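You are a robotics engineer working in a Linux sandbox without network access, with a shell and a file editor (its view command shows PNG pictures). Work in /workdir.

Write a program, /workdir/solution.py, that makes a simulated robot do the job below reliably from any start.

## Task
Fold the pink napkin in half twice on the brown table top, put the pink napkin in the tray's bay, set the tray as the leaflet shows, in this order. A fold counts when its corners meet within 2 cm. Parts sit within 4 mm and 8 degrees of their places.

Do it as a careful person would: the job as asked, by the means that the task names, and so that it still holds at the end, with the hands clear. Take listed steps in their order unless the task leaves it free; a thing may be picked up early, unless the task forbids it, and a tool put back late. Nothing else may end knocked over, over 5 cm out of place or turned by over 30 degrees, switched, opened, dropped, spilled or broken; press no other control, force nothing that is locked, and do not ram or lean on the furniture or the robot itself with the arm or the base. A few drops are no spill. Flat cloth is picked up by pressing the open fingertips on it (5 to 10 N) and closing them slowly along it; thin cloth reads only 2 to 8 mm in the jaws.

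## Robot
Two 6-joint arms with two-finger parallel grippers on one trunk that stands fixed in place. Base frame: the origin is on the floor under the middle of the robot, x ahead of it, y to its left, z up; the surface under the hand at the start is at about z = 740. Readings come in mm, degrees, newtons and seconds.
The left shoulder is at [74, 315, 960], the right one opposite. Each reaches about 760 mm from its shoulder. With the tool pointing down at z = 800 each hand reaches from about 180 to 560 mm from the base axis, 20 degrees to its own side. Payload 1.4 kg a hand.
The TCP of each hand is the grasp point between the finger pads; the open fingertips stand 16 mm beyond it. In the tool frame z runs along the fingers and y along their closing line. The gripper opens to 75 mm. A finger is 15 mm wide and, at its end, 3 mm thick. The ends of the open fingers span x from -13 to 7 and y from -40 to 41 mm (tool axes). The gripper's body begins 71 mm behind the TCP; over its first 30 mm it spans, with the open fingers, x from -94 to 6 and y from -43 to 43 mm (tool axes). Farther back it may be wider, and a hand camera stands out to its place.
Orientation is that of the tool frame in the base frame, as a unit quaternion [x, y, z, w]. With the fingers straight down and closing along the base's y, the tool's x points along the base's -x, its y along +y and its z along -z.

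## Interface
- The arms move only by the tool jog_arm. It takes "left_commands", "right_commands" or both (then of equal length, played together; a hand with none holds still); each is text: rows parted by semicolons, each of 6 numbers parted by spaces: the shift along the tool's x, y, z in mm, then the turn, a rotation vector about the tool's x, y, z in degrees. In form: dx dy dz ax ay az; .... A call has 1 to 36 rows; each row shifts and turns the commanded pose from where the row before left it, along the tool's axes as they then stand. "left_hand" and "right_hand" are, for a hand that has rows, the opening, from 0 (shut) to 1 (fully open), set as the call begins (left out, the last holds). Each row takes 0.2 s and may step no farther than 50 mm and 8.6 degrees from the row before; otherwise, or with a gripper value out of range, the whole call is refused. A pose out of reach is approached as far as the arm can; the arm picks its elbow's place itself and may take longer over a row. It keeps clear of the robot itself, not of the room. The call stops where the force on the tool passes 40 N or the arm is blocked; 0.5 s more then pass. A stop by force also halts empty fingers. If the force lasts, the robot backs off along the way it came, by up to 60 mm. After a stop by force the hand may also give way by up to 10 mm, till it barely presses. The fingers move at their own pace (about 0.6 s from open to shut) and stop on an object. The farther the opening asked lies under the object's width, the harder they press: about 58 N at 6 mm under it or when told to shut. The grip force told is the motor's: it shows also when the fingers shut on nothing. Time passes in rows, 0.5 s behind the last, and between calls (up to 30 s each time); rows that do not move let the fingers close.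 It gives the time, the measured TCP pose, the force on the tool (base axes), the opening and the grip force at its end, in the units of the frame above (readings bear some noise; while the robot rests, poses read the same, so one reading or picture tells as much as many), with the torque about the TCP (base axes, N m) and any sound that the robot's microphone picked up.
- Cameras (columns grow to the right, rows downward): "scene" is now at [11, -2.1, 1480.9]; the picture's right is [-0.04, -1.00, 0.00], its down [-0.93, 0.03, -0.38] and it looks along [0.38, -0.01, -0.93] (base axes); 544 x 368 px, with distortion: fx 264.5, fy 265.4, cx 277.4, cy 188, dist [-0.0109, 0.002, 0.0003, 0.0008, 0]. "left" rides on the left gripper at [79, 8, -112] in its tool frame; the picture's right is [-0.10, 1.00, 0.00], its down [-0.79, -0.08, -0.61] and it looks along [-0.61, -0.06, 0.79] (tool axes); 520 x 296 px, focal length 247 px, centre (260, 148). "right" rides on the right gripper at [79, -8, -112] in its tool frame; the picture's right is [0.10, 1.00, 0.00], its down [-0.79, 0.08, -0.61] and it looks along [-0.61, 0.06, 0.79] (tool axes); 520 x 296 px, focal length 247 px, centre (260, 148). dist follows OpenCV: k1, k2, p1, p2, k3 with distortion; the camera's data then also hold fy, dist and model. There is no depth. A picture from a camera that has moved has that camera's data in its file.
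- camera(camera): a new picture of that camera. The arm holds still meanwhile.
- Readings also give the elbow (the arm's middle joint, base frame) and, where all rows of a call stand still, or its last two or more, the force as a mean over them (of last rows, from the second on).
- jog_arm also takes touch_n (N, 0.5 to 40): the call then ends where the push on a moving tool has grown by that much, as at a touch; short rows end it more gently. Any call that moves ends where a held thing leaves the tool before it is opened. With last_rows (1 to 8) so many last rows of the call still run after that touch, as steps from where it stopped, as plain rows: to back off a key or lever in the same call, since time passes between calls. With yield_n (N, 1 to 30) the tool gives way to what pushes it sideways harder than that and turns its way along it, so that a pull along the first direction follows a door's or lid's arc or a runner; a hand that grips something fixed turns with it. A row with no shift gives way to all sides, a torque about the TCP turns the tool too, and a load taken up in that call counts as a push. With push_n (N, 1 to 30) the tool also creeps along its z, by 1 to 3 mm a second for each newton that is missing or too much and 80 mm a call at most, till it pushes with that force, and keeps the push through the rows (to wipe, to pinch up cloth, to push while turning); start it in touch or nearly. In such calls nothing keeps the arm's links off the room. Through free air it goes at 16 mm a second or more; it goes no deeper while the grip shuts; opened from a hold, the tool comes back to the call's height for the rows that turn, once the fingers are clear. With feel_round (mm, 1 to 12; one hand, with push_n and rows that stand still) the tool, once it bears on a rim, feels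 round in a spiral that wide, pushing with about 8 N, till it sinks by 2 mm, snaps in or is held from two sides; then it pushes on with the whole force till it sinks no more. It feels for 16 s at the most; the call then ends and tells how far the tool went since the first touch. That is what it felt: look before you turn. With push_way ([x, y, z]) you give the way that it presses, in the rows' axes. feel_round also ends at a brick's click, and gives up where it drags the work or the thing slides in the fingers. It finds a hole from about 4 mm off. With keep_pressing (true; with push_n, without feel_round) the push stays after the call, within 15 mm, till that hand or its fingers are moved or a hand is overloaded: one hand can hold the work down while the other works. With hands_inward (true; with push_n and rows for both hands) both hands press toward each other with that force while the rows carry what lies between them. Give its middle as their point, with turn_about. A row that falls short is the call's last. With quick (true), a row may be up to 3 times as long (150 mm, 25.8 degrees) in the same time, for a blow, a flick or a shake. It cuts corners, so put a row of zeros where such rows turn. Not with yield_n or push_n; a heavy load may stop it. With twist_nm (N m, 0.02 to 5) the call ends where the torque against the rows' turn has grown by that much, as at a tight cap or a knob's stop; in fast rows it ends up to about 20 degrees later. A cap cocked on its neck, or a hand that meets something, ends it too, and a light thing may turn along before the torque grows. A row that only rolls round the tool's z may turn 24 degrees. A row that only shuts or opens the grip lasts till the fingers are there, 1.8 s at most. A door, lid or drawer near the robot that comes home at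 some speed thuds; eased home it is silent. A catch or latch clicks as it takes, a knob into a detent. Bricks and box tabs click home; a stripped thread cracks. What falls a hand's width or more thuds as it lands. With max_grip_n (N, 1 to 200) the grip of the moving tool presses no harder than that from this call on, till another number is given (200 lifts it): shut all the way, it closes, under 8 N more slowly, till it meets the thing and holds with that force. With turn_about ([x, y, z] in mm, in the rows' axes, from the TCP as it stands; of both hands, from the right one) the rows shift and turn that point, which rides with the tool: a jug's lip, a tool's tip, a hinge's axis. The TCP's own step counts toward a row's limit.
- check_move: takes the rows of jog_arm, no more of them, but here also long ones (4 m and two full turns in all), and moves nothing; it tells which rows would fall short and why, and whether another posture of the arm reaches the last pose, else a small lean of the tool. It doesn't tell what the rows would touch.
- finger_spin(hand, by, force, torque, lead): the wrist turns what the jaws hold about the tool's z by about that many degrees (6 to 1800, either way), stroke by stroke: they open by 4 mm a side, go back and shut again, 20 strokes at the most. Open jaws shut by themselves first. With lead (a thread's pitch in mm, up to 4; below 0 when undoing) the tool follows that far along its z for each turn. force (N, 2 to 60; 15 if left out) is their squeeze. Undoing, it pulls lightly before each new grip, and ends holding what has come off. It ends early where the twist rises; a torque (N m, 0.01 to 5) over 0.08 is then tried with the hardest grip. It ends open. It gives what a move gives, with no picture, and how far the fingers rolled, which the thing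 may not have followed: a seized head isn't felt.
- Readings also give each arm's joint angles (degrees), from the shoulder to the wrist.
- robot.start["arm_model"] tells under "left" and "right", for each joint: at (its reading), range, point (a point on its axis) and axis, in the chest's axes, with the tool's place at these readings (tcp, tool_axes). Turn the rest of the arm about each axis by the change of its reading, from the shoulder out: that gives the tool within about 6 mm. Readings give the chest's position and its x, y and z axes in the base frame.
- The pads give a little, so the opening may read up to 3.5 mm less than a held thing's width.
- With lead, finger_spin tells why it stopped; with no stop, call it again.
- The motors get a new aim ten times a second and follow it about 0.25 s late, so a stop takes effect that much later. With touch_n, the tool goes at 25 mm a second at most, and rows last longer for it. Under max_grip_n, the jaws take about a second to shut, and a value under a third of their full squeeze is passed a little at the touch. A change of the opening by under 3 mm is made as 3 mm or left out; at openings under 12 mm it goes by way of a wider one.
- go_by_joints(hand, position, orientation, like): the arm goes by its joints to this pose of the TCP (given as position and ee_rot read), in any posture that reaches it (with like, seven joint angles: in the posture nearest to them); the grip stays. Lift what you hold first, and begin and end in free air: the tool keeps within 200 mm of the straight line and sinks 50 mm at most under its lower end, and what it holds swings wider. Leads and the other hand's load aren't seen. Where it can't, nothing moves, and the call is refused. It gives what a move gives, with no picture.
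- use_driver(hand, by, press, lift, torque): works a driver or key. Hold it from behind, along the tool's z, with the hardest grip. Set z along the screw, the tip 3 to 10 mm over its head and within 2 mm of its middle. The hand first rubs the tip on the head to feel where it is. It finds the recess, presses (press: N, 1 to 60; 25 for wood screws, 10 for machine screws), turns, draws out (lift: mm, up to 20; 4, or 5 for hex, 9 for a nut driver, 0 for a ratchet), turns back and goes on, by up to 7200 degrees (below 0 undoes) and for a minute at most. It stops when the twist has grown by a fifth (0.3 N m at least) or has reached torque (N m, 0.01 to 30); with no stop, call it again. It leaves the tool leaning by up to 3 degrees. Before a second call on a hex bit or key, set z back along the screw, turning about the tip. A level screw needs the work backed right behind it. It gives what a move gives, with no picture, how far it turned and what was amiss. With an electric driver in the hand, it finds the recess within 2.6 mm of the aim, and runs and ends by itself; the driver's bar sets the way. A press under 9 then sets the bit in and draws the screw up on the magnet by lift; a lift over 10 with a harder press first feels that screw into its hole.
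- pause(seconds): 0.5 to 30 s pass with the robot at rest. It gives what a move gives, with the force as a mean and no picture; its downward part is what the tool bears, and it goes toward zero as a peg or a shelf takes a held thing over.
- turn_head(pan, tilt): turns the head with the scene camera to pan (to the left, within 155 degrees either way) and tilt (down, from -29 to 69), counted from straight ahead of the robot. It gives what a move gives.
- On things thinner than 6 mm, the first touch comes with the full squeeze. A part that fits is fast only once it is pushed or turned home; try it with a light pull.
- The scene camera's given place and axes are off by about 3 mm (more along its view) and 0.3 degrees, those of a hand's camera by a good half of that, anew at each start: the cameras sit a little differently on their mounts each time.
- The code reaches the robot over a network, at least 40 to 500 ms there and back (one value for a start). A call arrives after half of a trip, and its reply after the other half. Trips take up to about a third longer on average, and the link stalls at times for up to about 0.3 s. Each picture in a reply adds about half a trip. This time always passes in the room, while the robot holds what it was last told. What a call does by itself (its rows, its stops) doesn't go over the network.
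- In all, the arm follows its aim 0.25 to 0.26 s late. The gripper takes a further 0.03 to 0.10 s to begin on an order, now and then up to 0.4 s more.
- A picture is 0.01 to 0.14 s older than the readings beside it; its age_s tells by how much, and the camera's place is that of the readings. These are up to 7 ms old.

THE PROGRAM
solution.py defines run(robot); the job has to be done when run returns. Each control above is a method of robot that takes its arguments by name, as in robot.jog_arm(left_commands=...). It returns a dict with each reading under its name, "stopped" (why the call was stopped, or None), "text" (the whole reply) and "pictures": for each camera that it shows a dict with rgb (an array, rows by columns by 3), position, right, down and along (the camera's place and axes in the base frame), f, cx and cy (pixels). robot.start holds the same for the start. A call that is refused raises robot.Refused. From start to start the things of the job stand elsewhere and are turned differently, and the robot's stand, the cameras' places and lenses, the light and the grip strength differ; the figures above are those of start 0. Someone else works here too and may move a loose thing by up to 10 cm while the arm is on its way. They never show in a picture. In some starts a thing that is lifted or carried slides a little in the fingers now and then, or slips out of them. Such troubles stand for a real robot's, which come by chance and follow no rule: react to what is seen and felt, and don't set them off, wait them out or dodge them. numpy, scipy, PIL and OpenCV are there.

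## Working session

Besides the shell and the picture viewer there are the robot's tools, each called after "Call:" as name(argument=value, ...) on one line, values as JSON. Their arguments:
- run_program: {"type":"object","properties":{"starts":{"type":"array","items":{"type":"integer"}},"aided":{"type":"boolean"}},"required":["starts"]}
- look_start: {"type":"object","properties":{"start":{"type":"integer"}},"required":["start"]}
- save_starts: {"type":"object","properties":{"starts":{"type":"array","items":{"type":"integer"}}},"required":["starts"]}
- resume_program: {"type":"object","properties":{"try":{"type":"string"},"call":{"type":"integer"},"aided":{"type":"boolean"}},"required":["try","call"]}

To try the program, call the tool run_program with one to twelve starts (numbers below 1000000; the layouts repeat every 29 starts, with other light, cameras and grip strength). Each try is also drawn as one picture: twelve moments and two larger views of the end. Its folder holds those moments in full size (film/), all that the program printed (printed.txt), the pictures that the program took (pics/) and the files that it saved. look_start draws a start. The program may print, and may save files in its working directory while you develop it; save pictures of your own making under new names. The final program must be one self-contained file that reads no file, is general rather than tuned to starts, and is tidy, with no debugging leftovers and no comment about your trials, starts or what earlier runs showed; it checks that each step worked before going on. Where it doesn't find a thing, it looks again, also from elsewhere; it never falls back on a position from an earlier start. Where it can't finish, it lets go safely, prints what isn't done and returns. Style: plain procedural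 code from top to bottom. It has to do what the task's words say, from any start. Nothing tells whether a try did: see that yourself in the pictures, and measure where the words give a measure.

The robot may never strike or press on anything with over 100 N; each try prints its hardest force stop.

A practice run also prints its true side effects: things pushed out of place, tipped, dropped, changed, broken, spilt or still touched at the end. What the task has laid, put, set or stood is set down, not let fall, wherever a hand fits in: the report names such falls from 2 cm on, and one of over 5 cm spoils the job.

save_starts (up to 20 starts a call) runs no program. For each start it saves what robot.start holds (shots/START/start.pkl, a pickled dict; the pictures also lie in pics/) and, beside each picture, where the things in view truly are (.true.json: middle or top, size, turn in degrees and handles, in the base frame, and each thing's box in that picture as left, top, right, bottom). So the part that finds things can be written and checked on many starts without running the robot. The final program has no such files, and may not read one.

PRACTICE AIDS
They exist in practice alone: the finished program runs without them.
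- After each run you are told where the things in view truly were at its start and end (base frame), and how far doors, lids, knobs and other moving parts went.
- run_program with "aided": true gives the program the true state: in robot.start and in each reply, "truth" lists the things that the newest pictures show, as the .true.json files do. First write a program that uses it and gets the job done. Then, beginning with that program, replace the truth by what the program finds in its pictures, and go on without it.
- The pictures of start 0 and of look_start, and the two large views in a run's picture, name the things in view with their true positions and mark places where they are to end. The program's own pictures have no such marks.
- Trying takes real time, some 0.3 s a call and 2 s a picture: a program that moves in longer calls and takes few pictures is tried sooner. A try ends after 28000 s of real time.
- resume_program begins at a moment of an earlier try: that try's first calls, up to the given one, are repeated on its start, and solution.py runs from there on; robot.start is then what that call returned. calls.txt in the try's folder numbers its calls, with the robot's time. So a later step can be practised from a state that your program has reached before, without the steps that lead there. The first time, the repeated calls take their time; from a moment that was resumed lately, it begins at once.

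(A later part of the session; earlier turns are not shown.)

View /workdir/runs/089_start607/film.png

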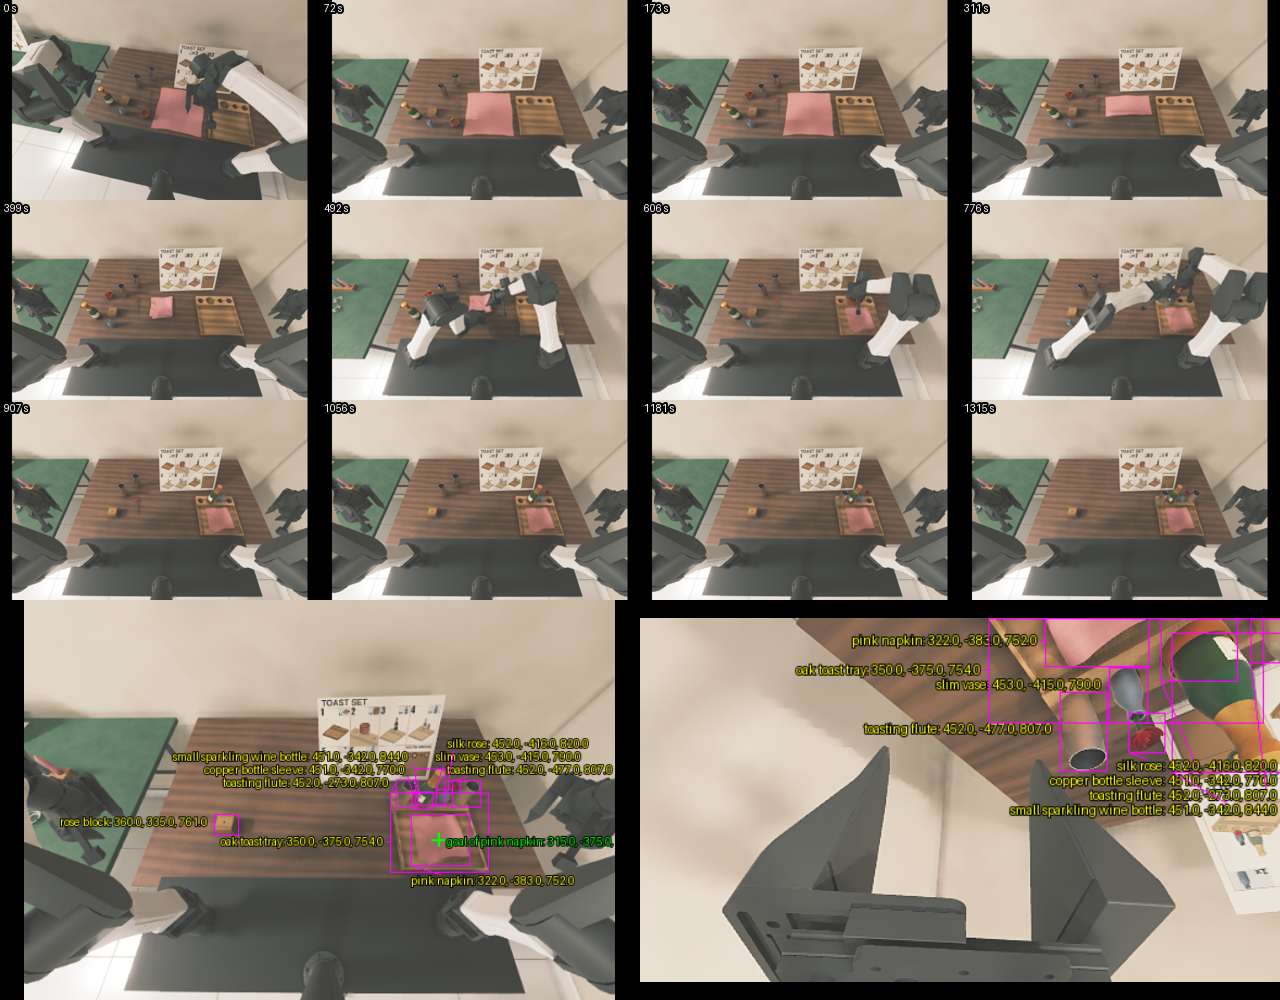

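View /workdir/runs/089_start599/film.png

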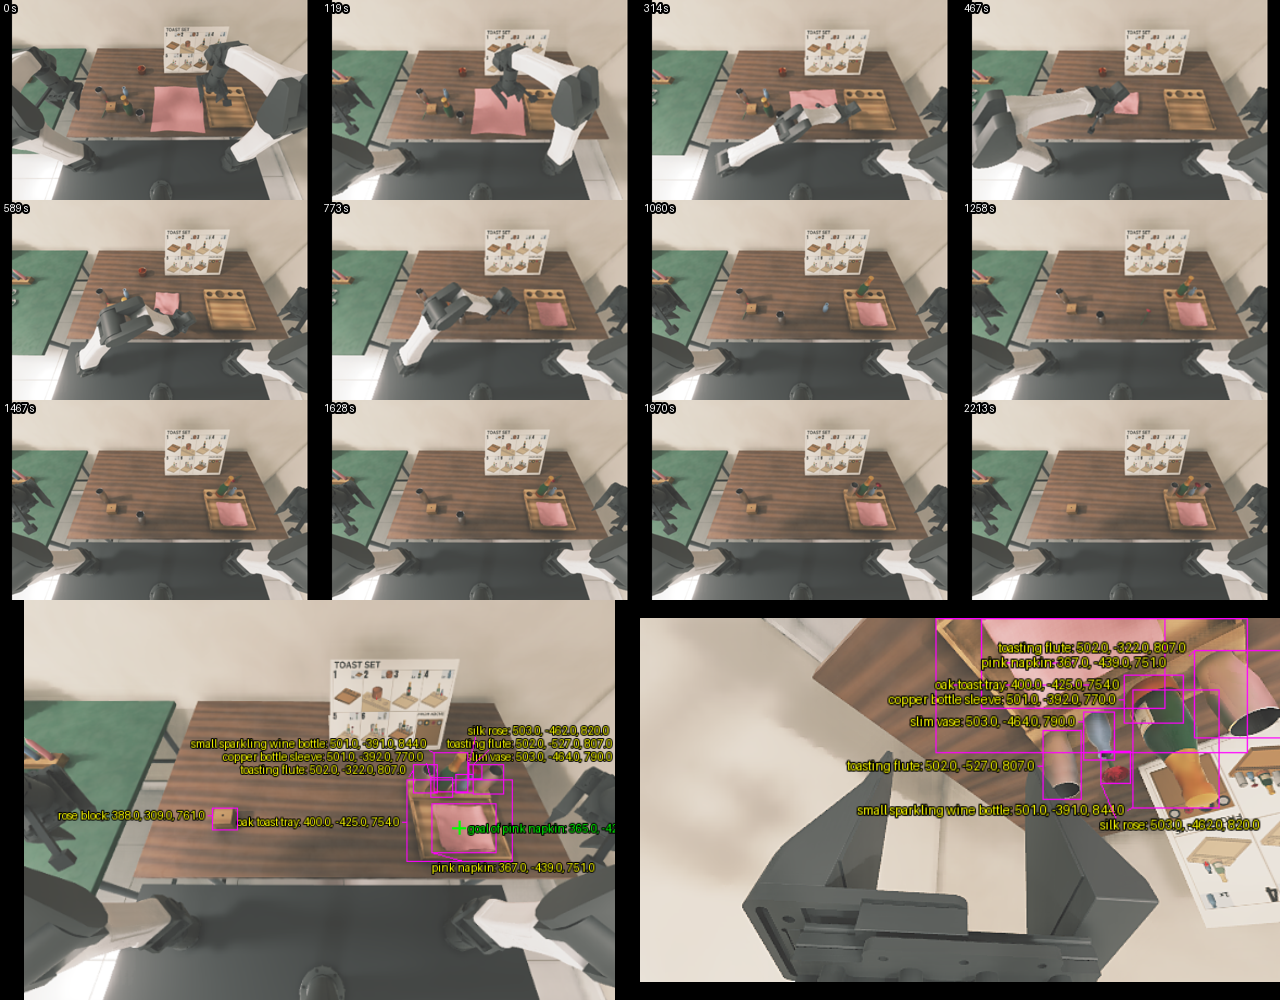

